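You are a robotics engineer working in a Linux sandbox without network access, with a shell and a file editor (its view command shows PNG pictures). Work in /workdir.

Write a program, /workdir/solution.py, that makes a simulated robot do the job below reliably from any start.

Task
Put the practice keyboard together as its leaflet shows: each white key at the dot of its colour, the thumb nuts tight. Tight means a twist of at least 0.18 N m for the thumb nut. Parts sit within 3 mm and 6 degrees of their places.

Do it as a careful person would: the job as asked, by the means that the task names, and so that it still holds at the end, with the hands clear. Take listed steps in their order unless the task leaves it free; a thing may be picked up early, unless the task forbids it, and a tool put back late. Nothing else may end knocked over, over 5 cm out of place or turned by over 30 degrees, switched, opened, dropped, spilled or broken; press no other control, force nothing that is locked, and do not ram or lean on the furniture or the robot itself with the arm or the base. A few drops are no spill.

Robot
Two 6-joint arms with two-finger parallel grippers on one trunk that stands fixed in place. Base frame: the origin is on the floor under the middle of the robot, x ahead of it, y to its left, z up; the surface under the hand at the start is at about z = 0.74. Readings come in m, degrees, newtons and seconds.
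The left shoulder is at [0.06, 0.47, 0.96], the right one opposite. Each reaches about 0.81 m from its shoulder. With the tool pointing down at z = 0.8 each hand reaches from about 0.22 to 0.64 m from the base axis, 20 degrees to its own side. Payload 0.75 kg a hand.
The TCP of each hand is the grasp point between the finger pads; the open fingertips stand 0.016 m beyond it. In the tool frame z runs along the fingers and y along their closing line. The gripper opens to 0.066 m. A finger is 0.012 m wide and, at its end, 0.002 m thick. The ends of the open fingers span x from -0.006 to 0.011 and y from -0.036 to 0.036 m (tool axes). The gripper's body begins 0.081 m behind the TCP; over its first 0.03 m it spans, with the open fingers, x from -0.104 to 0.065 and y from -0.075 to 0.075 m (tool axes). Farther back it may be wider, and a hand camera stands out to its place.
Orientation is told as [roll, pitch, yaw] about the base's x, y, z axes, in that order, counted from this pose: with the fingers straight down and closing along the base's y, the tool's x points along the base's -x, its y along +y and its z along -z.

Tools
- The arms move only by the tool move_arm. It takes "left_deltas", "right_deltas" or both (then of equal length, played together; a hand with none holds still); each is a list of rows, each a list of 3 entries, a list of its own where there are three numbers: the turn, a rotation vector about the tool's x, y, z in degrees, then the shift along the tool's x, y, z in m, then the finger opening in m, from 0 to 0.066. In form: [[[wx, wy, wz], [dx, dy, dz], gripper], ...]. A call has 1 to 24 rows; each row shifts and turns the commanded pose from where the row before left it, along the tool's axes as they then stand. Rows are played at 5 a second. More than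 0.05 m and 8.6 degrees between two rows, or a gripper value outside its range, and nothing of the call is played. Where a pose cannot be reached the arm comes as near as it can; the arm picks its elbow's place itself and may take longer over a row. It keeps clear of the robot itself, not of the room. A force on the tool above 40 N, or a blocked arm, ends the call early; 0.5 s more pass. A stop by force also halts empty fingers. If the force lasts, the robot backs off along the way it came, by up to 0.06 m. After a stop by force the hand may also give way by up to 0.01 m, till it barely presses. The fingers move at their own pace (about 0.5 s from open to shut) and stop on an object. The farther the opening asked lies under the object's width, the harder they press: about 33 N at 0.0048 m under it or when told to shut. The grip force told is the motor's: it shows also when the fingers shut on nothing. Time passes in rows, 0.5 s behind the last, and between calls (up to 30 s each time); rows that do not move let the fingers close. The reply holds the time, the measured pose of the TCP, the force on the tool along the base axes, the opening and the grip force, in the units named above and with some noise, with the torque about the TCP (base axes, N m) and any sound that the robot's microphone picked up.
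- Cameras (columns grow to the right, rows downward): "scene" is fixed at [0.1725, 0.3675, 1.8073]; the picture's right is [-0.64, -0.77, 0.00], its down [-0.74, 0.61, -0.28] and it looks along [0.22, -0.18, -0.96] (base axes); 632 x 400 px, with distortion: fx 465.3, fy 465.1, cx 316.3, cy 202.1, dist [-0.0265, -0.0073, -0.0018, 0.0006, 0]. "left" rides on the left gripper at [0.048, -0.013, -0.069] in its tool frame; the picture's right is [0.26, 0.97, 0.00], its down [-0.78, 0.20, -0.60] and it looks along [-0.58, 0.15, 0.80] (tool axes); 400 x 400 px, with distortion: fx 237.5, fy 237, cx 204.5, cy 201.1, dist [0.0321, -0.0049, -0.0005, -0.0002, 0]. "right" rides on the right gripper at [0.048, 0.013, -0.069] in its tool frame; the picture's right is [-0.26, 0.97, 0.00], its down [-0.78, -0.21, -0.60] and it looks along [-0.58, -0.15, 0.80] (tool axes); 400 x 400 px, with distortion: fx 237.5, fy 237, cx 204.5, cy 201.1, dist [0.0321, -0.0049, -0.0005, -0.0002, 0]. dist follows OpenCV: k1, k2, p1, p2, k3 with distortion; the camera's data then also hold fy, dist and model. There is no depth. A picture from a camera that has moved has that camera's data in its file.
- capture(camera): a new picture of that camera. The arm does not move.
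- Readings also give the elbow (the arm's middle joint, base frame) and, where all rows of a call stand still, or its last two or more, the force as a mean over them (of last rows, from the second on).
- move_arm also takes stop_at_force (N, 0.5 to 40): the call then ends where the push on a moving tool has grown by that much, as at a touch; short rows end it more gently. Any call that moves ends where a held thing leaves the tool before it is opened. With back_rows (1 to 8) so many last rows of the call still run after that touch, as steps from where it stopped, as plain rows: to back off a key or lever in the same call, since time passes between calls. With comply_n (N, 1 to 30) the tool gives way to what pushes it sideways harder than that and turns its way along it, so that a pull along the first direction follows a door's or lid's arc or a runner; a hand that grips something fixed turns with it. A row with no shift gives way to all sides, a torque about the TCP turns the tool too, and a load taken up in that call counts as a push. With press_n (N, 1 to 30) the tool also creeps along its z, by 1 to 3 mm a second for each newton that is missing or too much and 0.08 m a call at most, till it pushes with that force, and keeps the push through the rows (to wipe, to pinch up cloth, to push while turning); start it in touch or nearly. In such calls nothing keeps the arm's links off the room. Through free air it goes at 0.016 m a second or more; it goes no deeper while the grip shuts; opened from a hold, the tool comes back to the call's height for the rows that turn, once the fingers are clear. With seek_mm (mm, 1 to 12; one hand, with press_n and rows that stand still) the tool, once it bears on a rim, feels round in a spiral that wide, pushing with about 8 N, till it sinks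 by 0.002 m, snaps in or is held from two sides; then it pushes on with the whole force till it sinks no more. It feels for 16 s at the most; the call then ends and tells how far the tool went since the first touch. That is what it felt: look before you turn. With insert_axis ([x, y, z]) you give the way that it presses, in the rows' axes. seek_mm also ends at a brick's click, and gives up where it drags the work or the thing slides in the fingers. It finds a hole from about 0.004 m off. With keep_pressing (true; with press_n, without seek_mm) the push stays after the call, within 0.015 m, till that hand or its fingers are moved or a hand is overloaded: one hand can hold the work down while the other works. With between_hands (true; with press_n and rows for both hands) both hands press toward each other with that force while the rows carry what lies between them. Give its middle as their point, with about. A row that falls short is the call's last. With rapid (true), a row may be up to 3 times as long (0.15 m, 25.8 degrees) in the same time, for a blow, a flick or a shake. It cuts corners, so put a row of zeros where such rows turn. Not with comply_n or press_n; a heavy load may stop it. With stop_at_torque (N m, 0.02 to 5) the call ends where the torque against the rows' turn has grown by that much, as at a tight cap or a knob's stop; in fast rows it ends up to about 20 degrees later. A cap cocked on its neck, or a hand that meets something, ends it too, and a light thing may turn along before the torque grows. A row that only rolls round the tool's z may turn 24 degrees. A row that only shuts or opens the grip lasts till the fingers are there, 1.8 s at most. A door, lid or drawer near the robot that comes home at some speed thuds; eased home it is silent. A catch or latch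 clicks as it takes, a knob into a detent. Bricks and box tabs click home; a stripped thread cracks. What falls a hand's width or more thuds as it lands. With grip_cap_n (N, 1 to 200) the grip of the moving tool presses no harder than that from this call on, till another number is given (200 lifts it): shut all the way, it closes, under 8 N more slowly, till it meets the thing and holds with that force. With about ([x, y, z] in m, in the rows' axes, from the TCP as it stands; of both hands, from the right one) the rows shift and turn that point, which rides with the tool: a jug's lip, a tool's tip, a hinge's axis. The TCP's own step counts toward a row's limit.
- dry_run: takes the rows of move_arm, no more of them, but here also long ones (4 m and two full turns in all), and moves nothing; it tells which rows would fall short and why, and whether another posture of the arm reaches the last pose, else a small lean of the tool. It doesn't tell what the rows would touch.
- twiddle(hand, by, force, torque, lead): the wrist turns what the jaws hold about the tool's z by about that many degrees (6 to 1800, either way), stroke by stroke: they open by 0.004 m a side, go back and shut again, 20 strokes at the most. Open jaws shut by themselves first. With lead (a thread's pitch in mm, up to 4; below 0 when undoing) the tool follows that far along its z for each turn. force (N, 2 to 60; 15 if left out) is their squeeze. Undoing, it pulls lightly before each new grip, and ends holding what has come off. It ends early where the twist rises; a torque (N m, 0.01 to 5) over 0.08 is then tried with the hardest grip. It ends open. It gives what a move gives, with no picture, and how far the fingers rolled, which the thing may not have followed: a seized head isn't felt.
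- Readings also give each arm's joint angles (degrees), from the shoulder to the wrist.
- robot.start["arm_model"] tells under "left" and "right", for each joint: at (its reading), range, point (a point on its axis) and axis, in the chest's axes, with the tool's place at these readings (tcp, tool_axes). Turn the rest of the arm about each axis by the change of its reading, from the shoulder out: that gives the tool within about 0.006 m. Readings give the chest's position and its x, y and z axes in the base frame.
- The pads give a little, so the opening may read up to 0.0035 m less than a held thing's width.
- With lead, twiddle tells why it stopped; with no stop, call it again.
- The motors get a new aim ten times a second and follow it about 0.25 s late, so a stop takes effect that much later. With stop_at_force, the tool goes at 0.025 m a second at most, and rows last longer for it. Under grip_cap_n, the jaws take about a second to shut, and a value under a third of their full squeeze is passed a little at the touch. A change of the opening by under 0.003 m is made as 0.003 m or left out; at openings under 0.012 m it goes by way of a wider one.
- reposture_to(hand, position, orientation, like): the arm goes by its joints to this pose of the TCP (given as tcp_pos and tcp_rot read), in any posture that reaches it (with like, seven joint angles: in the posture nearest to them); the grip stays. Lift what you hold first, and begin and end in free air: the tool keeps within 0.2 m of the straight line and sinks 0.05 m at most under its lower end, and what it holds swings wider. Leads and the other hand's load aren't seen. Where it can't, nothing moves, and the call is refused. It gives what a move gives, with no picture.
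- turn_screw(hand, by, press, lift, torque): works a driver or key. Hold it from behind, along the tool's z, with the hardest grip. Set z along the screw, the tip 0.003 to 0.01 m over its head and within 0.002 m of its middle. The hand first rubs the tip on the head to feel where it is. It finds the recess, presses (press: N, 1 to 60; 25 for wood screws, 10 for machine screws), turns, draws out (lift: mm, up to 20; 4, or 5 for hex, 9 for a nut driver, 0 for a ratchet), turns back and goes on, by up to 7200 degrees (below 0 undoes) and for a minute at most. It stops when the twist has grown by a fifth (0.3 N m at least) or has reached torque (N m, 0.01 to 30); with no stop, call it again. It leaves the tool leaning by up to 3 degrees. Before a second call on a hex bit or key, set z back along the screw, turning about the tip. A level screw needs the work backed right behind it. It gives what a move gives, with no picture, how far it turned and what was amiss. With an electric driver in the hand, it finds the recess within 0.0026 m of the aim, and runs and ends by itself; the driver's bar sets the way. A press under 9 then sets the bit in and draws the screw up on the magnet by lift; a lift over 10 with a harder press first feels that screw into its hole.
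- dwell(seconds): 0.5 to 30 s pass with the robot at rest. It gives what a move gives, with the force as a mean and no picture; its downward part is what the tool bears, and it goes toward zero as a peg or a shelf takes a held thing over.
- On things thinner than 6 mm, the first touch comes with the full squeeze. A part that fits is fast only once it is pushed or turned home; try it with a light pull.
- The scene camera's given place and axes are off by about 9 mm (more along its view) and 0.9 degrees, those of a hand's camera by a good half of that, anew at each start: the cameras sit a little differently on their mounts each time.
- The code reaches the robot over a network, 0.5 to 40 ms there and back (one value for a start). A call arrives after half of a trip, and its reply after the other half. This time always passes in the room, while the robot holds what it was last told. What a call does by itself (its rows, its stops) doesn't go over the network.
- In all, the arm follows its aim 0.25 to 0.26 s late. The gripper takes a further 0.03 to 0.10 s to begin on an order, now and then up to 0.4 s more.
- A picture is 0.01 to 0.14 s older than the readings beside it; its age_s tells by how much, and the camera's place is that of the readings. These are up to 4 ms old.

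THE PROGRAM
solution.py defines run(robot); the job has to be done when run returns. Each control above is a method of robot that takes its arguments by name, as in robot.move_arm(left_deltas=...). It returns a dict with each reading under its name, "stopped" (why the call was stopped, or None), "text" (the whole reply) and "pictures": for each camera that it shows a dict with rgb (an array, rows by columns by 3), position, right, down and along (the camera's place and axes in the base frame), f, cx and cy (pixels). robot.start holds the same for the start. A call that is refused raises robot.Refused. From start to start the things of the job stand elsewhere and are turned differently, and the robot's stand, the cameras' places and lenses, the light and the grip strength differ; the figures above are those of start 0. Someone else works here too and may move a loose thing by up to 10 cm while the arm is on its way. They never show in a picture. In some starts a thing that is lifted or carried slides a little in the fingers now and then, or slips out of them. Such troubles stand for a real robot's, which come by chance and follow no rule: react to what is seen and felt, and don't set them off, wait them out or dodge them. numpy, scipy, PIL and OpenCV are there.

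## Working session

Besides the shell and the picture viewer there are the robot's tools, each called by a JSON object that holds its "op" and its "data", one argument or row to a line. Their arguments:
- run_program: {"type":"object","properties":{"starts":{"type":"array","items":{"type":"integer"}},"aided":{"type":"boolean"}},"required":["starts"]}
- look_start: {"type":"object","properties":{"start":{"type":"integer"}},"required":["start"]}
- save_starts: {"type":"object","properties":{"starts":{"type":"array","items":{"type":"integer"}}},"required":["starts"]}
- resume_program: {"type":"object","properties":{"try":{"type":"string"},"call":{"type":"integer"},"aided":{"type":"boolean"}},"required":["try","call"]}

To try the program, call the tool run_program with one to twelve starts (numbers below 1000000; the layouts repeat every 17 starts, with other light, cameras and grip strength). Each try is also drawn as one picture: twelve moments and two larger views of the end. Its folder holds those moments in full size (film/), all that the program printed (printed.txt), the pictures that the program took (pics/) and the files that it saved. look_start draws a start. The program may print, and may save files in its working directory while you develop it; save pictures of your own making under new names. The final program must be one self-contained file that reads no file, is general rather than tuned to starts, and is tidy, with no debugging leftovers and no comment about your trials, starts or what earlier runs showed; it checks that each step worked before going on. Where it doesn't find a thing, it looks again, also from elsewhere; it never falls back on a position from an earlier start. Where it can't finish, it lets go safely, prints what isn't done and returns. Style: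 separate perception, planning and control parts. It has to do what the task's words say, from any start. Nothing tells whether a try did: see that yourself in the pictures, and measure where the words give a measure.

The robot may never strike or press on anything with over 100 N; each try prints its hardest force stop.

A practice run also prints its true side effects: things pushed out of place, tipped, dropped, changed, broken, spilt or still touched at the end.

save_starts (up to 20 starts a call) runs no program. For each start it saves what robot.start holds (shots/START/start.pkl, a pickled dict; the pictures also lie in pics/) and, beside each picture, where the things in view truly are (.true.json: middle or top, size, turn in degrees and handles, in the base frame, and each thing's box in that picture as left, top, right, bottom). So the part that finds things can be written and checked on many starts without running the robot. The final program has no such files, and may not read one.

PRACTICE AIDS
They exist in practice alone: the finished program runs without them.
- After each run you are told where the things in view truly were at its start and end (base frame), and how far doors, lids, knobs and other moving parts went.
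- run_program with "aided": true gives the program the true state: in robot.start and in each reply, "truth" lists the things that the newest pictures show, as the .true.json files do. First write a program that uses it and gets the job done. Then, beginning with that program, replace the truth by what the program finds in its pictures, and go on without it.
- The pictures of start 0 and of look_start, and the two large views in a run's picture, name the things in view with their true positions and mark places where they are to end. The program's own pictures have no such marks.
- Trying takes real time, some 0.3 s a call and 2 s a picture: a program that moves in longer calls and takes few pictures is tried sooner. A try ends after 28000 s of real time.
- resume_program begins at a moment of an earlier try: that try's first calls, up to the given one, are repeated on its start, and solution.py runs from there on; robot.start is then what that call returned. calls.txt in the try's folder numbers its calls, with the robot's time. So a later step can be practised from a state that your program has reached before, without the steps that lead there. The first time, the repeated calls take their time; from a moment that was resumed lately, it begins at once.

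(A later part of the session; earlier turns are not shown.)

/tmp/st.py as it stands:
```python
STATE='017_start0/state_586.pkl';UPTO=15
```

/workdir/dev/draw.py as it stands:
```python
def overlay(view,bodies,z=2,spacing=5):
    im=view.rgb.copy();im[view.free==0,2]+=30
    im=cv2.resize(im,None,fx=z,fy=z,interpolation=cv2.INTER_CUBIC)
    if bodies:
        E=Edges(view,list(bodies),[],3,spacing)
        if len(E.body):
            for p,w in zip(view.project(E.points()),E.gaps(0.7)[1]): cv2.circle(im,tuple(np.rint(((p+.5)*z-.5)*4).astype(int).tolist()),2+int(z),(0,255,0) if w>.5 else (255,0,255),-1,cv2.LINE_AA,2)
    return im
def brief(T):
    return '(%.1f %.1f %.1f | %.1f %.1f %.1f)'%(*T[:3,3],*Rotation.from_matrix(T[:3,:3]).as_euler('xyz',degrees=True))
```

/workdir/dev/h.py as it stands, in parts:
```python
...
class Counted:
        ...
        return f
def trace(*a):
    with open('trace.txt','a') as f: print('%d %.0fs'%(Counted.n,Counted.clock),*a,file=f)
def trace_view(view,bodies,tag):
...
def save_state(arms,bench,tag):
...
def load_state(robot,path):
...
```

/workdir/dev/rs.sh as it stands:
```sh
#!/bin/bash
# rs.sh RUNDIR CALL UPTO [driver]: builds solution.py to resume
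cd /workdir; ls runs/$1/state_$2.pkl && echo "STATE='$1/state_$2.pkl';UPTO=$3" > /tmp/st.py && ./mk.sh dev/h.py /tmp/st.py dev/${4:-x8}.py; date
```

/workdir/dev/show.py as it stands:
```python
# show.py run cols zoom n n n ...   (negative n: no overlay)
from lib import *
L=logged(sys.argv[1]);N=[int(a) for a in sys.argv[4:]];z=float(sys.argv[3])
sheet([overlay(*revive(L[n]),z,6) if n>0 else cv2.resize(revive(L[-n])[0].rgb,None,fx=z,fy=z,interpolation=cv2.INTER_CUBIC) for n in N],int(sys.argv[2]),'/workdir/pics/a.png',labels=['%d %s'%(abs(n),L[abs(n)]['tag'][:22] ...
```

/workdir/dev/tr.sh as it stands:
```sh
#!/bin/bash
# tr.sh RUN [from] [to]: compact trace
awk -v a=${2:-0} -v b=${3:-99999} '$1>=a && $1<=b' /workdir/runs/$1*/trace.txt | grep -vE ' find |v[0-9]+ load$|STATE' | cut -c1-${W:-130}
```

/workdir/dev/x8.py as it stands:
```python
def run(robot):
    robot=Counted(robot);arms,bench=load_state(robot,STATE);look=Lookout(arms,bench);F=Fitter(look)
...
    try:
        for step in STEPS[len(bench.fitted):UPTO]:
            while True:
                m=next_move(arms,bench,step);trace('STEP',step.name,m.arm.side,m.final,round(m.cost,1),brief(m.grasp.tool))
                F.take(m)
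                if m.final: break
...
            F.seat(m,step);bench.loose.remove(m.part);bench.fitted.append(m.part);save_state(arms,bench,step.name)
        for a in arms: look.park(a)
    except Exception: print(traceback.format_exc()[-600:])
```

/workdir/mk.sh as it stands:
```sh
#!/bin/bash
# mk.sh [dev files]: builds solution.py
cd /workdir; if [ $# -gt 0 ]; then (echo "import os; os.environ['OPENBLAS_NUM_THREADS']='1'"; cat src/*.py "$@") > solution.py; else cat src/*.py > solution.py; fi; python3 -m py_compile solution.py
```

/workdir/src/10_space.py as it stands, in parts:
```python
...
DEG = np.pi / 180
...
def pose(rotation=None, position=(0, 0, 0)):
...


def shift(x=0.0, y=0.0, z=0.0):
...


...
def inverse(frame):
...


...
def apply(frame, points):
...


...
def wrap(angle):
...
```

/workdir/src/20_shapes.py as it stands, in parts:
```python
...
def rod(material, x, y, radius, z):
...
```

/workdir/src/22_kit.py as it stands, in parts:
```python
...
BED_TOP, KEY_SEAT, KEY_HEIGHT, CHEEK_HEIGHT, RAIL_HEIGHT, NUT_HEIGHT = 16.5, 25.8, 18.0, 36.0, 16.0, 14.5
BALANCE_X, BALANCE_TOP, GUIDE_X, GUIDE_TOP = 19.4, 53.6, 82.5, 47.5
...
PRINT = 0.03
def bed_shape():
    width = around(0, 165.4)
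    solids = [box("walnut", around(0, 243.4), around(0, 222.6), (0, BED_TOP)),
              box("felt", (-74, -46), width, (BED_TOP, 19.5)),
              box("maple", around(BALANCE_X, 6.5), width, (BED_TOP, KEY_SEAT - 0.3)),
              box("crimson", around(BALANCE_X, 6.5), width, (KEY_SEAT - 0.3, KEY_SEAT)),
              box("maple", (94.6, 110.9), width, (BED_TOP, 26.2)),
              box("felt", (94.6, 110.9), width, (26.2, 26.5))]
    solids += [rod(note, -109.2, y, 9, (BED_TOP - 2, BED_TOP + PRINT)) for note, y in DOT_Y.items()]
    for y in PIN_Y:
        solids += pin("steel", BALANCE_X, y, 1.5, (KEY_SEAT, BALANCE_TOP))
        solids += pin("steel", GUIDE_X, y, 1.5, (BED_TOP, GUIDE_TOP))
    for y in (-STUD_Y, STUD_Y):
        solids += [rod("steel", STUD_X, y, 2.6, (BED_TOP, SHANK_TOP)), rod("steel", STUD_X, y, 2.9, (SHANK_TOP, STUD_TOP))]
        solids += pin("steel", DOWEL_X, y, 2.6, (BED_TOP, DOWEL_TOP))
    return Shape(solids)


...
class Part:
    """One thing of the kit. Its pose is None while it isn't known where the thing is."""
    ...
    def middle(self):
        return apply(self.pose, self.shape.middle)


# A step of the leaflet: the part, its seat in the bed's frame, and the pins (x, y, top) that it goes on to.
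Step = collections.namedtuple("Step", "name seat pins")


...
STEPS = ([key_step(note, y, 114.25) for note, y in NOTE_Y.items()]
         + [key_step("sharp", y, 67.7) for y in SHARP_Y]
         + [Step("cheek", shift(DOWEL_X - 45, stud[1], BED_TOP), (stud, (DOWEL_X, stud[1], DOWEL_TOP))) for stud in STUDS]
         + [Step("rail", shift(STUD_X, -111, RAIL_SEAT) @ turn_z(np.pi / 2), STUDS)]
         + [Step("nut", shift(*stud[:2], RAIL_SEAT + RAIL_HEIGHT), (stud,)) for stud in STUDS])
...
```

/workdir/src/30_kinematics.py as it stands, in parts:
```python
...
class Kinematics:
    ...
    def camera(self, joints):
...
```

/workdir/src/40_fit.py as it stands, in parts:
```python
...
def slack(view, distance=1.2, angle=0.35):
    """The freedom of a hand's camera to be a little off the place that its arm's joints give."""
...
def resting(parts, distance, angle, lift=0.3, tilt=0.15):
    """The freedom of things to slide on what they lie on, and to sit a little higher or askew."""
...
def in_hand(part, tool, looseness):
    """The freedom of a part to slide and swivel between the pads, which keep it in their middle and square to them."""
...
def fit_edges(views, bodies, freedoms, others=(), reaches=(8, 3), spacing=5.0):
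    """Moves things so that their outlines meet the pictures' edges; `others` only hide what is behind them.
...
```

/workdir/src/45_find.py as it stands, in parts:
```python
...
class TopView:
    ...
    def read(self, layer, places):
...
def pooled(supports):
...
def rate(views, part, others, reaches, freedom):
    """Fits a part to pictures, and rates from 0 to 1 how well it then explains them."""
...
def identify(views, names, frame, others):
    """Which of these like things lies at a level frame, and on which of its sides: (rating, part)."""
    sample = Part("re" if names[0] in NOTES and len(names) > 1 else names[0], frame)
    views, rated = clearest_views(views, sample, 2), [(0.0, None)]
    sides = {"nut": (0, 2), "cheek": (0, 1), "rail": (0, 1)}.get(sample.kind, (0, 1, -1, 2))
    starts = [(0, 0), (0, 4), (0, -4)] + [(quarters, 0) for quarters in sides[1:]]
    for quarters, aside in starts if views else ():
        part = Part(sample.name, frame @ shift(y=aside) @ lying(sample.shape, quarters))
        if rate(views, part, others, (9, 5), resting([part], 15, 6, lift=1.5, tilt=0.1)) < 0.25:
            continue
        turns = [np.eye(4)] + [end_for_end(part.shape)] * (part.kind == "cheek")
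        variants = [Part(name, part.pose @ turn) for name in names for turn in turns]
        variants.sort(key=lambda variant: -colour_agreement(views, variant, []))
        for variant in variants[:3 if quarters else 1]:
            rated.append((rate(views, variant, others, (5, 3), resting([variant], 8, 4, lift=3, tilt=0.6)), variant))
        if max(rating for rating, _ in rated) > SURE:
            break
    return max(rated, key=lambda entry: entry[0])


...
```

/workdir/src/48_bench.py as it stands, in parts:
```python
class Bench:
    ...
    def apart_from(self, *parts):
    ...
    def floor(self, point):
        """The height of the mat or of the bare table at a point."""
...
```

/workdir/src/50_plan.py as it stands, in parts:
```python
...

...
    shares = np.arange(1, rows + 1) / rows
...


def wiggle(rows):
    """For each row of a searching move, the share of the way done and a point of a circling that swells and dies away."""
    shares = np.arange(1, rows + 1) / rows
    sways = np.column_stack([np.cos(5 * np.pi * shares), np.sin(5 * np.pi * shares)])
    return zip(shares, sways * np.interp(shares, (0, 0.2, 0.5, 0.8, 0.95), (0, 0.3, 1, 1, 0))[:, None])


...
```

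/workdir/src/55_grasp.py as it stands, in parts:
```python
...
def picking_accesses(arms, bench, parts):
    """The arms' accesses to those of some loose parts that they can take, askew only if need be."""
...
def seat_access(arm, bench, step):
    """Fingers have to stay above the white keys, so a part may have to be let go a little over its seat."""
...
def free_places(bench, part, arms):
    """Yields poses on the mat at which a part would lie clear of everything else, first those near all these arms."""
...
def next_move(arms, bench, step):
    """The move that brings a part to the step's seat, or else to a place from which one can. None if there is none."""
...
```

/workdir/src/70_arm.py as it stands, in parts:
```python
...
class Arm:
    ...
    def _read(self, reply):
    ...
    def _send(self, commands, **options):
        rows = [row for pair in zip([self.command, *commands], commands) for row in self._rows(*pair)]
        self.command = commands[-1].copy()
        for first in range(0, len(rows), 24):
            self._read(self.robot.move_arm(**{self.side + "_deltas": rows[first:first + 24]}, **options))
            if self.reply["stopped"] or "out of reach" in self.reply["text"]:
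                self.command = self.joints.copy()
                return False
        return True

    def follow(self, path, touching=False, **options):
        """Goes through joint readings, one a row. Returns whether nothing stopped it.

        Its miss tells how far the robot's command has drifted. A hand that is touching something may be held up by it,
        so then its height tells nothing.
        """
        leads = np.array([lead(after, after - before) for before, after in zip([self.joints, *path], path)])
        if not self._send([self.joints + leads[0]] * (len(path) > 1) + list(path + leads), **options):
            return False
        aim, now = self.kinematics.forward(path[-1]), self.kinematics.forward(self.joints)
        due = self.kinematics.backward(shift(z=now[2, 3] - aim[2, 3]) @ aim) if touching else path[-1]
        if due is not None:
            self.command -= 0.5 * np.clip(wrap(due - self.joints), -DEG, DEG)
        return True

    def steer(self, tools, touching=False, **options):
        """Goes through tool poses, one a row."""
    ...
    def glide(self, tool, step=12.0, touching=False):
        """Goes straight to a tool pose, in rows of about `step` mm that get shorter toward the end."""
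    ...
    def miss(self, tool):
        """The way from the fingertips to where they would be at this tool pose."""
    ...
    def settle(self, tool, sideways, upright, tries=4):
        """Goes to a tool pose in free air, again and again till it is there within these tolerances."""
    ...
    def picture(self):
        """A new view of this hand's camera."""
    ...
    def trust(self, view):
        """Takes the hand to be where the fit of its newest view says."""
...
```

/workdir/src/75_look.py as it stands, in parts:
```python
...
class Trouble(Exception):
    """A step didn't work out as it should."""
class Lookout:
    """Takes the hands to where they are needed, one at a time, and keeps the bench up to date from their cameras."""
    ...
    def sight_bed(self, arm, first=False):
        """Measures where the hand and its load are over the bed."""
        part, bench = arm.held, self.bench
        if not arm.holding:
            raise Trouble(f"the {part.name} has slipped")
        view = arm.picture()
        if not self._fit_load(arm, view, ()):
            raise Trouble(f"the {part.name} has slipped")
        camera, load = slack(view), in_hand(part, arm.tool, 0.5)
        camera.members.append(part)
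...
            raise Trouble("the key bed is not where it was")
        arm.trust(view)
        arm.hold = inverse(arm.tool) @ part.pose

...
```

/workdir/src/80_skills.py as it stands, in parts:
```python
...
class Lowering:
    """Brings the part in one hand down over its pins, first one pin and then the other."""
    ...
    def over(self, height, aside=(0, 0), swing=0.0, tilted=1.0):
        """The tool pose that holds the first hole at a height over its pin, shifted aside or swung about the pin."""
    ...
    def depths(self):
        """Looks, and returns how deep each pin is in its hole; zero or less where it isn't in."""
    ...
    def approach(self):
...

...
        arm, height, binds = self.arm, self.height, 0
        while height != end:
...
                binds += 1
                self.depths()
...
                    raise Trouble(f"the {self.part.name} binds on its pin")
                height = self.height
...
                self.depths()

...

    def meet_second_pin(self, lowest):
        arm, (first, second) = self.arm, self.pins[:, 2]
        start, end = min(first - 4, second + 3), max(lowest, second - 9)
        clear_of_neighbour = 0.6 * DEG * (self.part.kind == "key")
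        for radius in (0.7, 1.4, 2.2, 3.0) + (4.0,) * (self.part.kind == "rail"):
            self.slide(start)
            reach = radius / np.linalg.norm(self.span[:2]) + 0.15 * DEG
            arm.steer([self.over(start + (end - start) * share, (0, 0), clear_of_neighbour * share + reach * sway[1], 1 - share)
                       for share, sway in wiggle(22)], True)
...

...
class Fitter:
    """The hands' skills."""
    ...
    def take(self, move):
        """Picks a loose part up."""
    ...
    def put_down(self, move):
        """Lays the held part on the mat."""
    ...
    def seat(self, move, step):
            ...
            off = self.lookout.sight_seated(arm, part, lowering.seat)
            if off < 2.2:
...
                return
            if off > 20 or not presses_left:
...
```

View /workdir/pics/a.png

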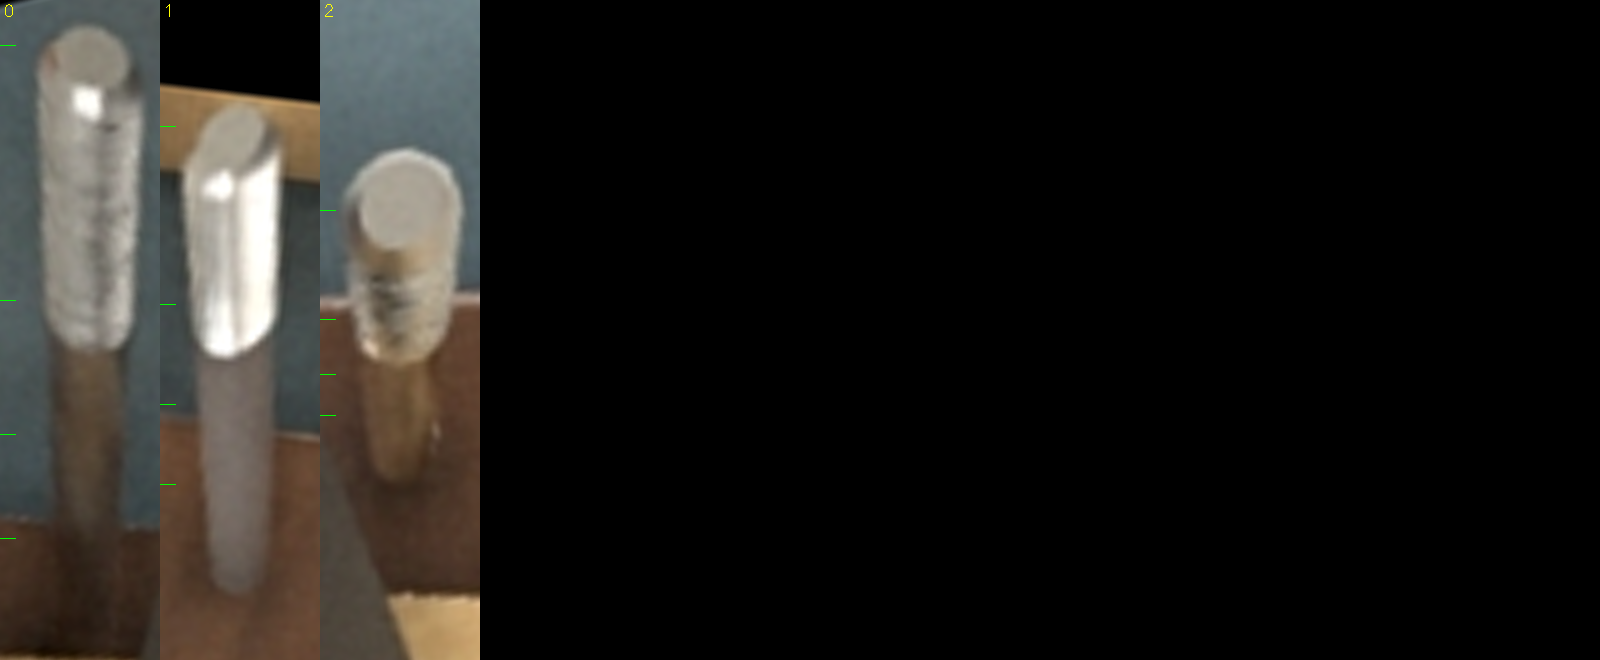

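```bash
cd /workdir && python3 - <<'E'
p='src/22_kit.py';s=open(p).read()
s=s.replace("STUD_X, STUD_Y, STUD_TOP, DOWEL_X, DOWEL_TOP = 50.6, 98.0, 85.0, -50.2, 30.5","STUD_X, STUD_Y, STUD_TOP, SHANK_TOP, DOWEL_X, DOWEL_TOP = 50.6, 98.0, 84.0, 65.0, -50.2, 30.5")
s=s.replace('''[rod("steel", STUD_X, y, 2.7, (BED_TOP, STUD_TOP))]''','''[rod("steel", STUD_X, y, 2.6, (BED_TOP, SHANK_TOP)), rod("steel", STUD_X, y, 2.9, (SHANK_TOP, STUD_TOP))]''')
open(p,'w').write(s)

p='src/50_plan.py';s=open(p).read()
s=s.replace('''def wiggle(rows):''','''def crisscross(rows, bearing):
    """For each row of a searching move, the share of the way done and a point of strokes through the middle."""
    shares = np.arange(1, rows + 1) / rows
    ways = np.column_stack([np.cos(bearing + np.pi * shares), np.sin(bearing + np.pi * shares)])
    return zip(shares, ways * np.sin(6 * np.pi * shares)[:, None])


def wiggle(rows):''')
open(p,'w').write(s)

p='src/80_skills.py';s=open(p).read()
a=s.index('    def slide(');b=s.index('    def meet_second_pin(')
s=s[:a]+'''    def slide(self, end, tilted=1.0):
        """Takes the part along its pins to a height, in short steps, and jiggles it past the step in a stud."""
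        arm, height, binds = self.arm, self.height, 0
        while height != end:
            height = max(end, height - 9, SHANK_TOP - 5 if height > SHANK_TOP - 4 else end)
            arm.glide(self.over(height, tilted=tilted), 3, touching=True)
            if arm.miss(self.over(height, tilted=tilted))[2] < -3.3:
                binds += 1
                self.depths()
                if binds > 8:
                    raise Trouble(f"the {self.part.name} binds on its pin")
                height = self.height
                self.jiggle(height, tilted, binds)
                self.depths()

    def jiggle(self, height, tilted, bearing):
        """Rubs the part to and fro over whatever holds it up, with a growing push."""
        self.arm.steer([self.over(height - 4 * share, (1.8 + 1.5 * share) * sway, 0, tilted)
                        for share, sway in crisscross(23, bearing)], True)

'''+s[b:]
open(p,'w').write(s)

p='src/75_look.py';s=open(p).read()
a=s.index('        camera, load = slack(view), in_hand');b=s.index('        arm.trust(view)')
s=s[:a]+'''        camera, load = slack(view), in_hand(part, arm.tool, 0.5)
        camera.members.append(part)
        # Once the keys hide the bed, they stand in for it, each with the play that it has on its pins.
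        stand_ins = [Part(other.name, other.pose) for other in bench.fitted if part.kind not in ("key", "sharp")]
        landmarks = [bench.bed] + stand_ins
        freedoms = [camera, load] + [resting([other], 0.7, 0.4, 0.3, 0.4) for other in stand_ins]
        freedoms += [resting(landmarks + bench.fitted, 1.0, 0.3, 1e-3, 1e-4)] * first
        support = fit_edges([view], landmarks + [part], freedoms, [] if stand_ins else bench.fitted,
                            (12, 6, 3) if first else (5, 3), spacing=6 if stand_ins else 4)
        found = pooled([support[landmark] for landmark in landmarks])
        trace_view(view, [bench.bed, part] + (stand_ins or bench.fitted), "bed %.2f %d all %.2f %d load %.2f %d %s" % (*support[bench.bed], *found, *support[part], (camera.moved / [1, 1, 1, DEG, DEG, DEG]).round(1)))
        if found.share < 0.45:
            raise Trouble("the key bed is not where it was")
'''+s[b:]
open(p,'w').write(s)
p='src/80_skills.py';s=open(p).read()
s=s.replace('''            if off < 2.2:
                return''','''            if off < 2.2:
                part.pose = self.bench.bed.pose @ lowering.seat
                return''')
open(p,'w').write(s)
p='dev/x8.py';s=open(p).read()
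s=s.replace("F.put_down(m)","F.put_down(m);save_state(arms,bench,'relay')")
s=s.replace("    try:\n","    for p,st in zip(bench.fitted,STEPS): p.pose=bench.bed.pose@st.seat\n    try:\n")
open(p,'w').write(s)
E
dev/rs.sh 017_start0 586 15
```

```text
runs/017_start0/state_586.pkl
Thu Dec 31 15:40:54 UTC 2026
```

{"op": "resume_program", "data": {
  "try": "017_start0",
  "call": 586
}}

```text
start 0: the program ran to its end; ended at 934 s after 56 calls; force stops 0; side effects: octave cheek0 is still touched; octave cheek0 does not stay where it was left; picture: runs/019_start0/film.png
truly, at the start (base frame, m): key bed middle [0.427, 0.189, 0.791], turned -90.0 degrees; do key middle [0.436, 0.516, 0.758], turned -90.0 degrees; re key middle [0.436, 0.387, 0.758], turned -90.0 degrees; mi key middle [0.435, 0.602, 0.758], turned -90.0 degrees; fa key middle [0.436, 0.344, 0.758], turned -90.0 degrees; sol key middle [0.436, 0.473, 0.758], turned -90.0 degrees; la key middle [0.436, 0.559, 0.758], turned -90.0 degrees; si key middle [0.436, 0.43, 0.758], turned -90.0 degrees; sharp key middle [0.451, 0.037, 0.763], turned -90.0 degrees; sharp key middle [0.451, -0.002, 0.763], turned -90.0 degrees; sharp key middle [0.451, -0.041, 0.763], turned -90.0 degrees; sharp key middle [0.522, -0.08, 0.763], turned -81.0 degrees; sharp key middle [0.451, -0.119, 0.763], turned -90.0 degrees; cheek block middle [0.438, -0.167, 0.767], turned -90.0 degrees; cheek block middle [0.317, -0.216, 0.767], turned -90.0 degrees; key stop rail middle [0.237, 0.36, 0.757], turned 86.0 degrees
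truly, at the end (base frame, m): key bed middle [0.427, 0.189, 0.791], turned -90.0 degrees; do key middle [0.437, 0.26, 0.785], turned -90.0 degrees; re key middle [0.436, 0.237, 0.785], turned -90.0 degrees; mi key middle [0.437, 0.213, 0.785], turned -90.0 degrees; fa key middle [0.437, 0.189, 0.785], turned -90.0 degrees; sol key middle [0.437, 0.166, 0.785], turned -90.0 degrees; la key middle [0.437, 0.142, 0.785], turned -90.0 degrees; si key middle [0.437, 0.119, 0.785], turned -90.0 degrees; sharp key middle [0.46, 0.251, 0.79], turned -90.0 degrees; sharp key middle [0.46, 0.222, 0.79], turned -89.0 degrees; sharp key middle [0.46, 0.181, 0.79], turned -90.0 degrees; sharp key middle [0.461, 0.127, 0.79], turned -90.0 degrees; sharp key middle [0.461, 0.154, 0.79], turned -89.0 degrees; cheek block middle [0.438, 0.091, 0.79], turned -89.0 degrees; cheek block middle [0.437, 0.287, 0.784], turned -90.0 degrees; key stop rail middle [0.237, 0.36, 0.757], turned 86.0 degrees
m.part);bench.fitted.append(m.part);save_state(arms,bench,step.name)
    ~~~~~~^^^^^^^^
  File "solution.py", line 1828, in seat
    lowering.meet_second_pin(lowering.lowest())
    ~~~~~~~~~~~~~~~~~~~~~~~~^^^^^^^^^^^^^^^^^^^
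  File "solution.py", line 1740, in meet_second_pin
    if self.depths().min() > 2.6:
       ~~~~~~~~~~~^^
  File "solution.py", line 1686, in depths
    self.lookout.sight_bed(self.arm)
    ~~~~~~~~~~~~~~~~~~~~~~^^^^^^^^^^
  File "solution.py", line 1629, in sight_bed
    raise Trouble("the key bed is not where it was")
<run_path>.Trouble: the key bed is not where it was
```

```bash
cd /workdir; dev/tr.sh 019 | grep -E 'STEP|holes|release|seated|gripped|!|bed ' | cut -c1-120; ls runs/019*/state*
```

```text
586 0s STEP cheek right False 3.6 (114.8 0.0 40.0 | 180.0 -15.0 180.0)
594 854s gripped 24.400000000000002 [0.4 0.2 1.1] 32.5
605 874s STEP cheek left True 1.7 (118.9 0.0 38.4 | 180.0 -35.0 -0.0)
616 894s gripped 24.400000000000002 [ 0.4 -1.2  1.5] 33.0
621 905s v7 bed 0.69 89 all 0.78 446 load 0.90 84 [ 0.5  0.3  0.1  0.  -0.2  0. ]
623 907s v9 bed 0.66 74 all 0.78 433 load 0.90 78 [ 0.7 -0.3  0.   0.1 -0.1 -0.2]
623 907s   holes [[-0.1, 0.0, 5.0], [-0.1, -0.6, 59.1]] [0.6, -1.1, 3.3]
629 912s v11 bed 0.62 66 all 0.75 424 load 0.90 76 [ 0.3 -0.3  0.2  0.  -0.2 -0.1]
629 912s   holes [[0.2, -0.1, -4.6], [0.2, 0.1, 48.8]] [-0.8, 0.6, 1.6]
634 918s v13 bed 0.65 53 all 0.73 337 load 0.89 70 [ 0.3  0.1  0.3  0.1 -0.2 -0.1]
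634 918s   holes [[0.6, -0.7, -21.1], [0.6, -2.6, 32.1]] [-9.5, 6.7, 15.8]
636 924s v15 bed 0.66 58 all 0.69 341 load 0.90 68 [ 0.5  0.2  0.4  0.2 -0.2  0.1]
636 924s   holes [[-1.3, -0.2, -25.7], [-1.3, 0.5, 28.2]] [-4.5, 5.7, 1.6]
642 934s v17 bed 0.48 58 all 0.40 220 load 0.89 60 [ 1.6 -0.2 -1.7 -0.5 -0.1 -0.4]
runs/019_start0/state_605.pkl
```

```bash
cd /workdir; python3 dev/show.py 019 2 2 15 17;awk '$1>=630' runs/019_start0/moves.txt | sed 's/  */ /g; s/dq \[[^]]*\]//;s/ q \[[^]]*\]//' | cut -c1-200
```

```text
630 l 5 T True  err [ 0.05 0.06 0.05 -0.29 0.12 0.35] miss [ 0.6 -0.9 1.3] [-1.8, 3.6, 0.2] [0.05, -0.03, 0.06] 24.4
631 l 4 T True  err [-0.03 -0.11 -0.14 0.06 0.3 -0.42] miss [-0.4 -0. -1.8] [-3.5, 2.3, 6.9] [0.16, 0.16, 0.12] 24.4
632 l 2 T True  err [-0.06 -0.31 0.11 0.49 0.08 -0.5 ] miss [-0.5 -0.1 -2.9] [-4.0, -0.7, 14.3] [0.24, 0.03, 0.33] 24.4
633 l 6 T True  err [-0.08 -1.29 0.02 -0.02 0.66 0.04] miss [ -0.7 0.3 -11.6] [-9.5, 6.7, 15.8] [0.38, 0.15, 0.39] 24.1
635 l 23 T True  err [ 0.01 -0.06 -0.01 -0.72 0.08 0.98] miss [1.3 0.1 0.3] [-4.5, 5.7, 1.6] [-0.19, 0.01, -0.08] 24.1
637 l 1 T True  err [-0.06 0.1 0. -0.2 0.22 0.26] miss [ 1. -0.5 1.2] [-0.5, 0.8, -7.1] [-0.17, -0.02, -0.13] 24.1
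638 l 4 T True  err [ 0.05 0.19 -0.24 -0.52 0.14 0.52] miss [0.1 0.2 1.2] [-1.0, 3.0, 1.9] [0.04, 0.05, 0.05] 24.1
639 l 4 T True  err [-0.02 0.12 -0.17 -0.08 0.13 -0.15] miss [-0.1 0.3 0.3] [-0.2, 0.2, 2.2] [0.11, 0.04, 0.17] 24.1
640 l 4 T True  err [ 0.05 0.25 -0.22 -0.39 0.13 0.37] miss [ 0. -0.1 1.7] [-1.6, 1.9, 2.4] [0.17, 0.07, 0.12] 24.1
641 l 22 T True  err [-0.02 0.07 0.03 0.42 -0.02 -0.45] miss [-0.4 -0.1 0.2] [-4.3, 5.7, 5.0] [0.12, 0.19, 0.13] 24.1
```

View /workdir/pics/a.png

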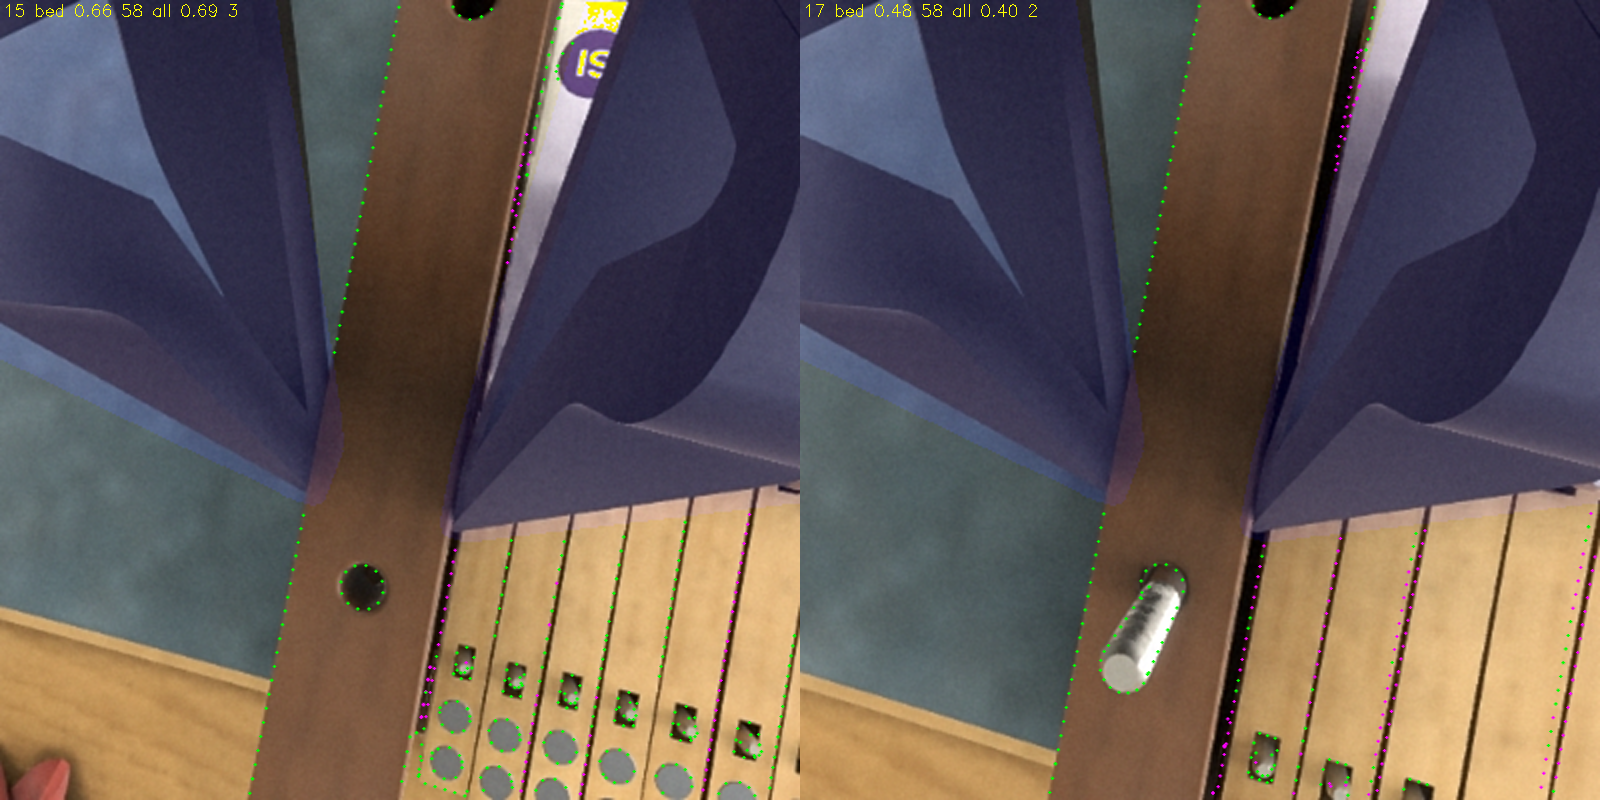

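```bash
cd /workdir && python3 - <<'E'
p='src/22_kit.py';s=open(p).read()
s=s.replace("84.0, 65.0,","84.0, 64.0,")
open(p,'w').write(s)
p='src/80_skills.py';s=open(p).read()
s=s.replace("SHANK_TOP - 5 if height > SHANK_TOP - 4","SHANK_TOP - 6 if height > SHANK_TOP - 3")
open(p,'w').write(s)
p='src/75_look.py';s=open(p).read()
s=s.replace("if found.share < 0.45:","if found.share < (0.5 if first else 0.25):")
open(p,'w').write(s)
E
dev/rs.sh 019_start0 605 15
```

```text
runs/019_start0/state_605.pkl
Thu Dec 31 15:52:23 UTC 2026
```

{"op": "resume_program", "data": {
  "try": "019_start0",
  "call": 605
}}

```text
start 0: the program ran to its end; ended at 940 s after 42 calls; force stops 0; side effects: none; picture: runs/020_start0/film.png
truly, at the start (base frame, m): key bed middle [0.427, 0.189, 0.791], turned -90.0 degrees; do key middle [0.436, 0.516, 0.758], turned -90.0 degrees; re key middle [0.436, 0.387, 0.758], turned -90.0 degrees; mi key middle [0.435, 0.602, 0.758], turned -90.0 degrees; fa key middle [0.436, 0.344, 0.758], turned -90.0 degrees; sol key middle [0.436, 0.473, 0.758], turned -90.0 degrees; la key middle [0.436, 0.559, 0.758], turned -90.0 degrees; si key middle [0.436, 0.43, 0.758], turned -90.0 degrees; sharp key middle [0.451, 0.037, 0.763], turned -90.0 degrees; sharp key middle [0.451, -0.002, 0.763], turned -90.0 degrees; sharp key middle [0.451, -0.041, 0.763], turned -90.0 degrees; sharp key middle [0.522, -0.08, 0.763], turned -81.0 degrees; sharp key middle [0.451, -0.119, 0.763], turned -90.0 degrees; cheek block middle [0.438, -0.167, 0.767], turned -90.0 degrees; cheek block middle [0.317, -0.216, 0.767], turned -90.0 degrees; key stop rail middle [0.237, 0.36, 0.757], turned 86.0 degrees
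truly, at the end (base frame, m): key bed middle [0.426, 0.193, 0.791], turned -90.0 degrees; do key middle [0.437, 0.263, 0.785], turned -90.0 degrees; re key middle [0.436, 0.24, 0.785], turned -90.0 degrees; mi key middle [0.437, 0.216, 0.785], turned -90.0 degrees; fa key middle [0.436, 0.192, 0.785], turned -91.0 degrees; sol key middle [0.436, 0.169, 0.785], turned -91.0 degrees; la key middle [0.436, 0.145, 0.785], turned -90.0 degrees; si key middle [0.436, 0.122, 0.785], turned -90.0 degrees; sharp key middle [0.46, 0.253, 0.79], turned -91.0 degrees; sharp key middle [0.459, 0.225, 0.79], turned -90.0 degrees; sharp key middle [0.459, 0.184, 0.79], turned -90.0 degrees; sharp key middle [0.46, 0.13, 0.79], turned -91.0 degrees; sharp key middle [0.46, 0.157, 0.79], turned -90.0 degrees; cheek block middle [0.436, 0.095, 0.784], turned -90.0 degrees; cheek block middle [0.437, 0.29, 0.784], turned -91.0 degrees; key stop rail middle [0.237, 0.36, 0.757], turned 86.0 degrees
Traceback (most recent call last):
  File "solution.py", line 1884, in run
    m=next_move(arms,bench,step);trace('STEP',step.name,m.arm.side,m.final,round(m.cost,1),brief(m.grasp.tool))
                                                        ^^^^^
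AttributeError: 'NoneType' object has no attribute 'arm'
```

```bash
cd /workdir; dev/tr.sh 020 | grep -E 'STEP|holes|release|seated|gripped|!|load rail|part ' | cut -c1-120; ls runs/020*/state*
```

```text
605 0s STEP cheek left True 1.7 (118.9 0.0 38.4 | 180.0 -35.0 -0.0)
609 886s v1 part cheek 0.85 [-0.8 -1.3  0.2]
617 895s gripped 24.400000000000002 [0.7 0.1 1.8] 32.8
624 908s   holes [[0.3, -0.7, 5.0], [0.3, -1.0, 59.4]] [1.2, -1.3, 2.8]
630 912s   holes [[0.2, 0.5, -6.6], [0.2, 0.3, 46.8]] [-2.8, 4.3, 0.8]
633 916s   holes [[0.6, -0.0, -20.9], [0.6, 0.2, 32.3]] [-4.4, 4.6, 8.1]
635 922s   holes [[-1.6, -0.1, -25.4], [-1.6, 0.2, 28.7]] [-5.1, 8.8, 1.2]
641 932s   holes [[-0.8, -1.1, -61.4], [-0.8, -1.6, -6.2]] [-4.6, 4.8, 6.2]
642 934s release 3.5 [0.5 1.1 0.3]
647 940s v15 seated 0.71 (-0.1 0.6 0.7 | -1.9 -0.1 -0.1)
runs/020_start0/state_647.pkl
```

```bash
cd /workdir; python3 - <<'E'
p='src/70_arm.py';s=open(p).read()
a=s.index('        aim, now = self.kin');b=s.index('        return True\n\n    def steer')
s=s[:a]+'''        if not touching:
            self.command -= 0.5 * np.clip(wrap(path[-1] - self.joints), -DEG, DEG)
'''+s[b:]
s=s.replace('''        Its miss tells how far the robot's command has drifted. A hand that is touching something may be held up by it,
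        so then its height tells nothing.
''','''        Unless the hand is touching something, its miss tells how far the robot's command has drifted.
''')
open(p,'w').write(s)
p='src/75_look.py';s=open(p).read()
s=s.replace("freedoms += [resting(landmarks + bench.fitted, 1.0, 0.3, 1e-3, 1e-4)] * first","freedoms.append(resting(landmarks + bench.fitted, 1.5 if first else 0.6, 0.4 if first else 0.2, 1e-3, 1e-4))")
open(p,'w').write(s)
E
cat > dev/t3.py <<'E'
from lib import *
exec(open('/workdir/dev/h.py').read().replace('def trace(','def _t('))
class R: pass
arms,b=load_state(R,'020_start0/state_647.pkl');st=STEPS[14];p=[p for p in b.loose if p.name=='rail'][0];print(brief(p.pose),brief(b.bed.pose))
for part,a in picking_accesses(arms,b,[p]): print(a.arm.side,a.costs.reshape(5,12).round(1))
for a in arms: print(seat_access(a,b,st).costs.reshape(5,12).round(1))
print(len(list(free_places(b,p,arms))),b.mat)
E
cd dev; python3 t3.py
```

```text
(225.7 249.9 745.3 | 0.3 0.4 85.6) (423.8 188.0 749.2 | -0.0 -0.0 -0.1)
[[0.5 0.5 0.5 0.5 0.5 0.5 0.5 0.5 0.4 0.4 0.4 0.4]
 [0.5 0.5 0.5 0.5 0.5 0.5 0.5 0.5 0.4 0.4 0.4 0.4]
 [0.5 0.4 0.5 0.5 0.5 0.5 0.5 0.5 0.5 0.5 0.4 inf]
 [0.4 0.4 0.5 0.5 0.5 0.5 0.5 0.5 0.5 0.5 0.8 0.5]
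 [0.4 0.4 0.5 0.5 0.5 0.5 0.5 0.5 0.5 0.5 inf 0.5]]
[[inf inf inf inf inf inf inf inf inf inf inf inf]
 [inf inf inf inf inf inf inf inf inf inf inf inf]
 [inf inf inf inf inf inf inf inf inf inf inf inf]
 [inf inf inf inf inf inf inf inf inf inf inf inf]
 [inf inf inf inf inf inf inf inf inf inf inf inf]]
96 [[ 220. -198.]
 [ 554. -198.]
 [ 554.  624.]
 [ 220.  624.]]
```

```bash
cd /workdir && python3 - <<'E'
p='src/45_find.py';s=open(p).read()
s=s.replace('''        for variant in variants[:3 if quarters else 1]:
            rated.append((rate(views, variant, others, (5, 3), resting([variant], 8, 4, lift=3, tilt=0.6)), variant))
''','''        for variant in variants[:3 if quarters else 1]:
            flat = Part(variant.name, shift(z=frame[2, 3] - variant.lowest) @ variant.pose)
            rated.append((rate(views, flat, others, (5, 3), resting([flat], 8, 4)), flat))
            rated.append((rate(views, variant, others, (5, 3), resting([variant], 8, 4, lift=3, tilt=0.6)) - 0.04, variant))
''')
open(p,'w').write(s)
p='src/22_kit.py';s=open(p).read()
s=s.replace('''        return apply(self.pose, self.shape.middle)
''','''        return apply(self.pose, self.shape.middle)

    @property
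    def lowest(self):
        return apply(self.pose, self.shape.corners)[:, 2].min()
''')
open(p,'w').write(s)
p='dev/x8.py';s=open(p).read()
s=s.replace("    try:\n","    for p in bench.loose:\n        if p.lowest<bench.floor(p.middle)-2: p.pose=shift(3,0,bench.level-p.lowest)@p.pose\n    try:\n",1)
open(p,'w').write(s)
E
dev/rs.sh 020_start0 647 15
```

```text
runs/020_start0/state_647.pkl
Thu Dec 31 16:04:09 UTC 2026
```

{"op": "resume_program", "data": {
  "try": "020_start0",
  "call": 647
}}

```text
start 0: the program ran to its end; ended at 983 s after 31 calls; force stops 0; side effects: none; picture: runs/021_start0/film.png
truly, at the start (base frame, m): key bed middle [0.427, 0.189, 0.791], turned -90.0 degrees; do key middle [0.436, 0.516, 0.758], turned -90.0 degrees; re key middle [0.436, 0.387, 0.758], turned -90.0 degrees; mi key middle [0.435, 0.602, 0.758], turned -90.0 degrees; fa key middle [0.436, 0.344, 0.758], turned -90.0 degrees; sol key middle [0.436, 0.473, 0.758], turned -90.0 degrees; la key middle [0.436, 0.559, 0.758], turned -90.0 degrees; si key middle [0.436, 0.43, 0.758], turned -90.0 degrees; sharp key middle [0.451, 0.037, 0.763], turned -90.0 degrees; sharp key middle [0.451, -0.002, 0.763], turned -90.0 degrees; sharp key middle [0.451, -0.041, 0.763], turned -90.0 degrees; sharp key middle [0.522, -0.08, 0.763], turned -81.0 degrees; sharp key middle [0.451, -0.119, 0.763], turned -90.0 degrees; cheek block middle [0.438, -0.167, 0.767], turned -90.0 degrees; cheek block middle [0.317, -0.216, 0.767], turned -90.0 degrees; key stop rail middle [0.237, 0.36, 0.757], turned 86.0 degrees
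truly, at the end (base frame, m): key bed middle [0.426, 0.193, 0.791], turned -90.0 degrees; do key middle [0.437, 0.263, 0.785], turned -90.0 degrees; re key middle [0.436, 0.24, 0.785], turned -90.0 degrees; mi key middle [0.437, 0.216, 0.785], turned -90.0 degrees; fa key middle [0.436, 0.192, 0.785], turned -91.0 degrees; sol key middle [0.436, 0.169, 0.785], turned -91.0 degrees; la key middle [0.436, 0.145, 0.785], turned -90.0 degrees; si key middle [0.436, 0.122, 0.785], turned -90.0 degrees; sharp key middle [0.46, 0.253, 0.79], turned -91.0 degrees; sharp key middle [0.459, 0.225, 0.79], turned -90.0 degrees; sharp key middle [0.459, 0.184, 0.79], turned -90.0 degrees; sharp key middle [0.46, 0.13, 0.79], turned -91.0 degrees; sharp key middle [0.459, 0.157, 0.79], turned -90.0 degrees; cheek block middle [0.436, 0.095, 0.784], turned -90.0 degrees; cheek block middle [0.437, 0.29, 0.784], turned -91.0 degrees; key stop rail middle [0.476, 0.192, 0.81], turned 90.0 degrees
```

```bash
cd /workdir; dev/tr.sh 021 | grep -E 'STEP|holes|release|seated|gripped|!|load rail|part ' | cut -c1-120; ls runs/021*/state*
```

```text
647 0s STEP rail left True 2.9 (164.0 0.0 19.0 | 180.0 0.0 -0.0)
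649 945s v1 part rail 0.74 [-1.1  1.7 -1.3]
654 951s gripped 23.099999999999998 [-0.6 -0.1  0.8] 33.0
656 953s load rail 0.93 (0.3 -0.4 -0.4 | 0.1 -0.2 0.3) 23.099999999999998
658 956s load rail 0.94 (-0.1 -0.0 -0.3 | -0.1 0.1 -0.1) 23.099999999999998
660 958s load rail 0.92 (0.3 0.1 -0.0 | 0.1 -0.0 0.0) 23.099999999999998
660 958s   holes [[0.3, 0.6, 4.3], [-0.1, 0.7, 10.1]] [1.8, -1.2, 3.2]
668 964s load rail 0.91 (-0.3 0.1 -0.0 | 0.1 0.1 0.0) 23.099999999999998
668 964s   holes [[-0.4, -0.6, -4.9], [0.5, -0.5, 1.0]] [10.7, -5.3, -2.5]
671 970s load rail 0.9 (-0.0 0.1 0.2 | 0.1 -0.0 0.0) 23.099999999999998
671 970s   holes [[-0.9, 0.1, -11.4], [-1.4, 0.1, -11.7]] [-8.5, 4.4, 0.3]
672 974s release 0.5 [0.8 0.4 1.6]
677 980s v11 seated 0.87 (-0.3 0.3 -0.7 | 1.1 0.1 0.0)
runs/021_start0/state_677.pkl
```

```bash
cd /workdir; cat > dev/x9.py <<'E'
def run(robot):
    robot=Counted(robot);arms,bench=load_state(robot,STATE);look=Lookout(arms,bench);F=Fitter(look)
    try:
        step=STEPS[15]
        while True:
            m=next_move(arms,bench,step);trace('STEP',step.name,m.arm.side,m.final,round(m.cost,1),brief(m.grasp.tool))
            F.take(m)
            if m.final: break
            F.put_down(m);save_state(arms,bench,'relay')
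        arm=m.arm;L=Lowering(look,arm,step,m.goal);L.approach();top=84
        arm.glide(L.over(top+5));L.depths();arm.settle(L.over(top+2.5),0.6,1.3)
        for h in (1,-1,-3,-5,-7):
            arm.steer([L.over(top+h)],True)
            if h<0: L.depths()
        for k in range(6):
            r=robot.twiddle(hand=arm.side,by=360,force=15,lead=1.0,torque=0.25);arm._read(r);trace(r['text'] if k==0 else [l for l in r['text'].split('\n') if not l.startswith(('left','right','chest','clock'))],[k for k in r if k[:4] not in('left','righ')])
            v=arm.picture();p=m.part;best=[]
            for z in range(68,86,3):
                p.pose=bench.bed.pose@shift(*step.pins[0][:2],z);best.append((rate([v],p,bench.apart_from(p),(7,3),resting([p],0.7,0.1,lift=3,tilt=1)),p.pose))
            ra,p.pose=max(best,key=lambda b:b[0]);trace_view(v,bench.things,'nut %.2f %s tool %s'%(ra,brief(inverse(bench.bed.pose)@p.pose),brief(inverse(bench.bed.pose)@arm.tool)))
    except Exception: print(traceback.format_exc()[-600:])
E
dev/rs.sh 021_start0 677 17 x9
```

```text
runs/021_start0/state_677.pkl
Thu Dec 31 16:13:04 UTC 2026
```

{"op": "resume_program", "data": {
  "try": "021_start0",
  "call": 677
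}}

```text
start 0: the program ran to its end; ended at 1357 s after 35 calls; force stops 0; side effects: none; picture: runs/022_start0/film.png
truly, at the start (base frame, m): key bed middle [0.427, 0.189, 0.791], turned -90.0 degrees; do key middle [0.436, 0.516, 0.758], turned -90.0 degrees; re key middle [0.436, 0.387, 0.758], turned -90.0 degrees; mi key middle [0.435, 0.602, 0.758], turned -90.0 degrees; fa key middle [0.436, 0.344, 0.758], turned -90.0 degrees; sol key middle [0.436, 0.473, 0.758], turned -90.0 degrees; la key middle [0.436, 0.559, 0.758], turned -90.0 degrees; si key middle [0.436, 0.43, 0.758], turned -90.0 degrees; sharp key middle [0.451, 0.037, 0.763], turned -90.0 degrees; sharp key middle [0.451, -0.002, 0.763], turned -90.0 degrees; sharp key middle [0.451, -0.041, 0.763], turned -90.0 degrees; sharp key middle [0.522, -0.08, 0.763], turned -81.0 degrees; sharp key middle [0.451, -0.119, 0.763], turned -90.0 degrees; cheek block middle [0.438, -0.167, 0.767], turned -90.0 degrees; cheek block middle [0.317, -0.216, 0.767], turned -90.0 degrees; key stop rail middle [0.237, 0.36, 0.757], turned 86.0 degrees
truly, at the end (base frame, m): key bed middle [0.424, 0.189, 0.791], turned -90.0 degrees; do key middle [0.434, 0.259, 0.785], turned -90.0 degrees; re key middle [0.434, 0.236, 0.785], turned -90.0 degrees; mi key middle [0.434, 0.213, 0.785], turned -90.0 degrees; fa key middle [0.434, 0.189, 0.785], turned -91.0 degrees; sol key middle [0.434, 0.166, 0.785], turned -90.0 degrees; la key middle [0.434, 0.142, 0.785], turned -90.0 degrees; si key middle [0.434, 0.119, 0.785], turned -90.0 degrees; sharp key middle [0.458, 0.25, 0.79], turned -91.0 degrees; sharp key middle [0.457, 0.222, 0.79], turned -90.0 degrees; sharp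 key middle [0.457, 0.181, 0.79], turned -90.0 degrees; sharp key middle [0.458, 0.127, 0.79], turned -91.0 degrees; sharp key middle [0.457, 0.154, 0.79], turned -90.0 degrees; cheek block middle [0.434, 0.092, 0.784], turned -90.0 degrees; cheek block middle [0.435, 0.286, 0.784], turned -90.0 degrees; key stop rail middle [0.474, 0.188, 0.81], turned 89.0 degrees
```

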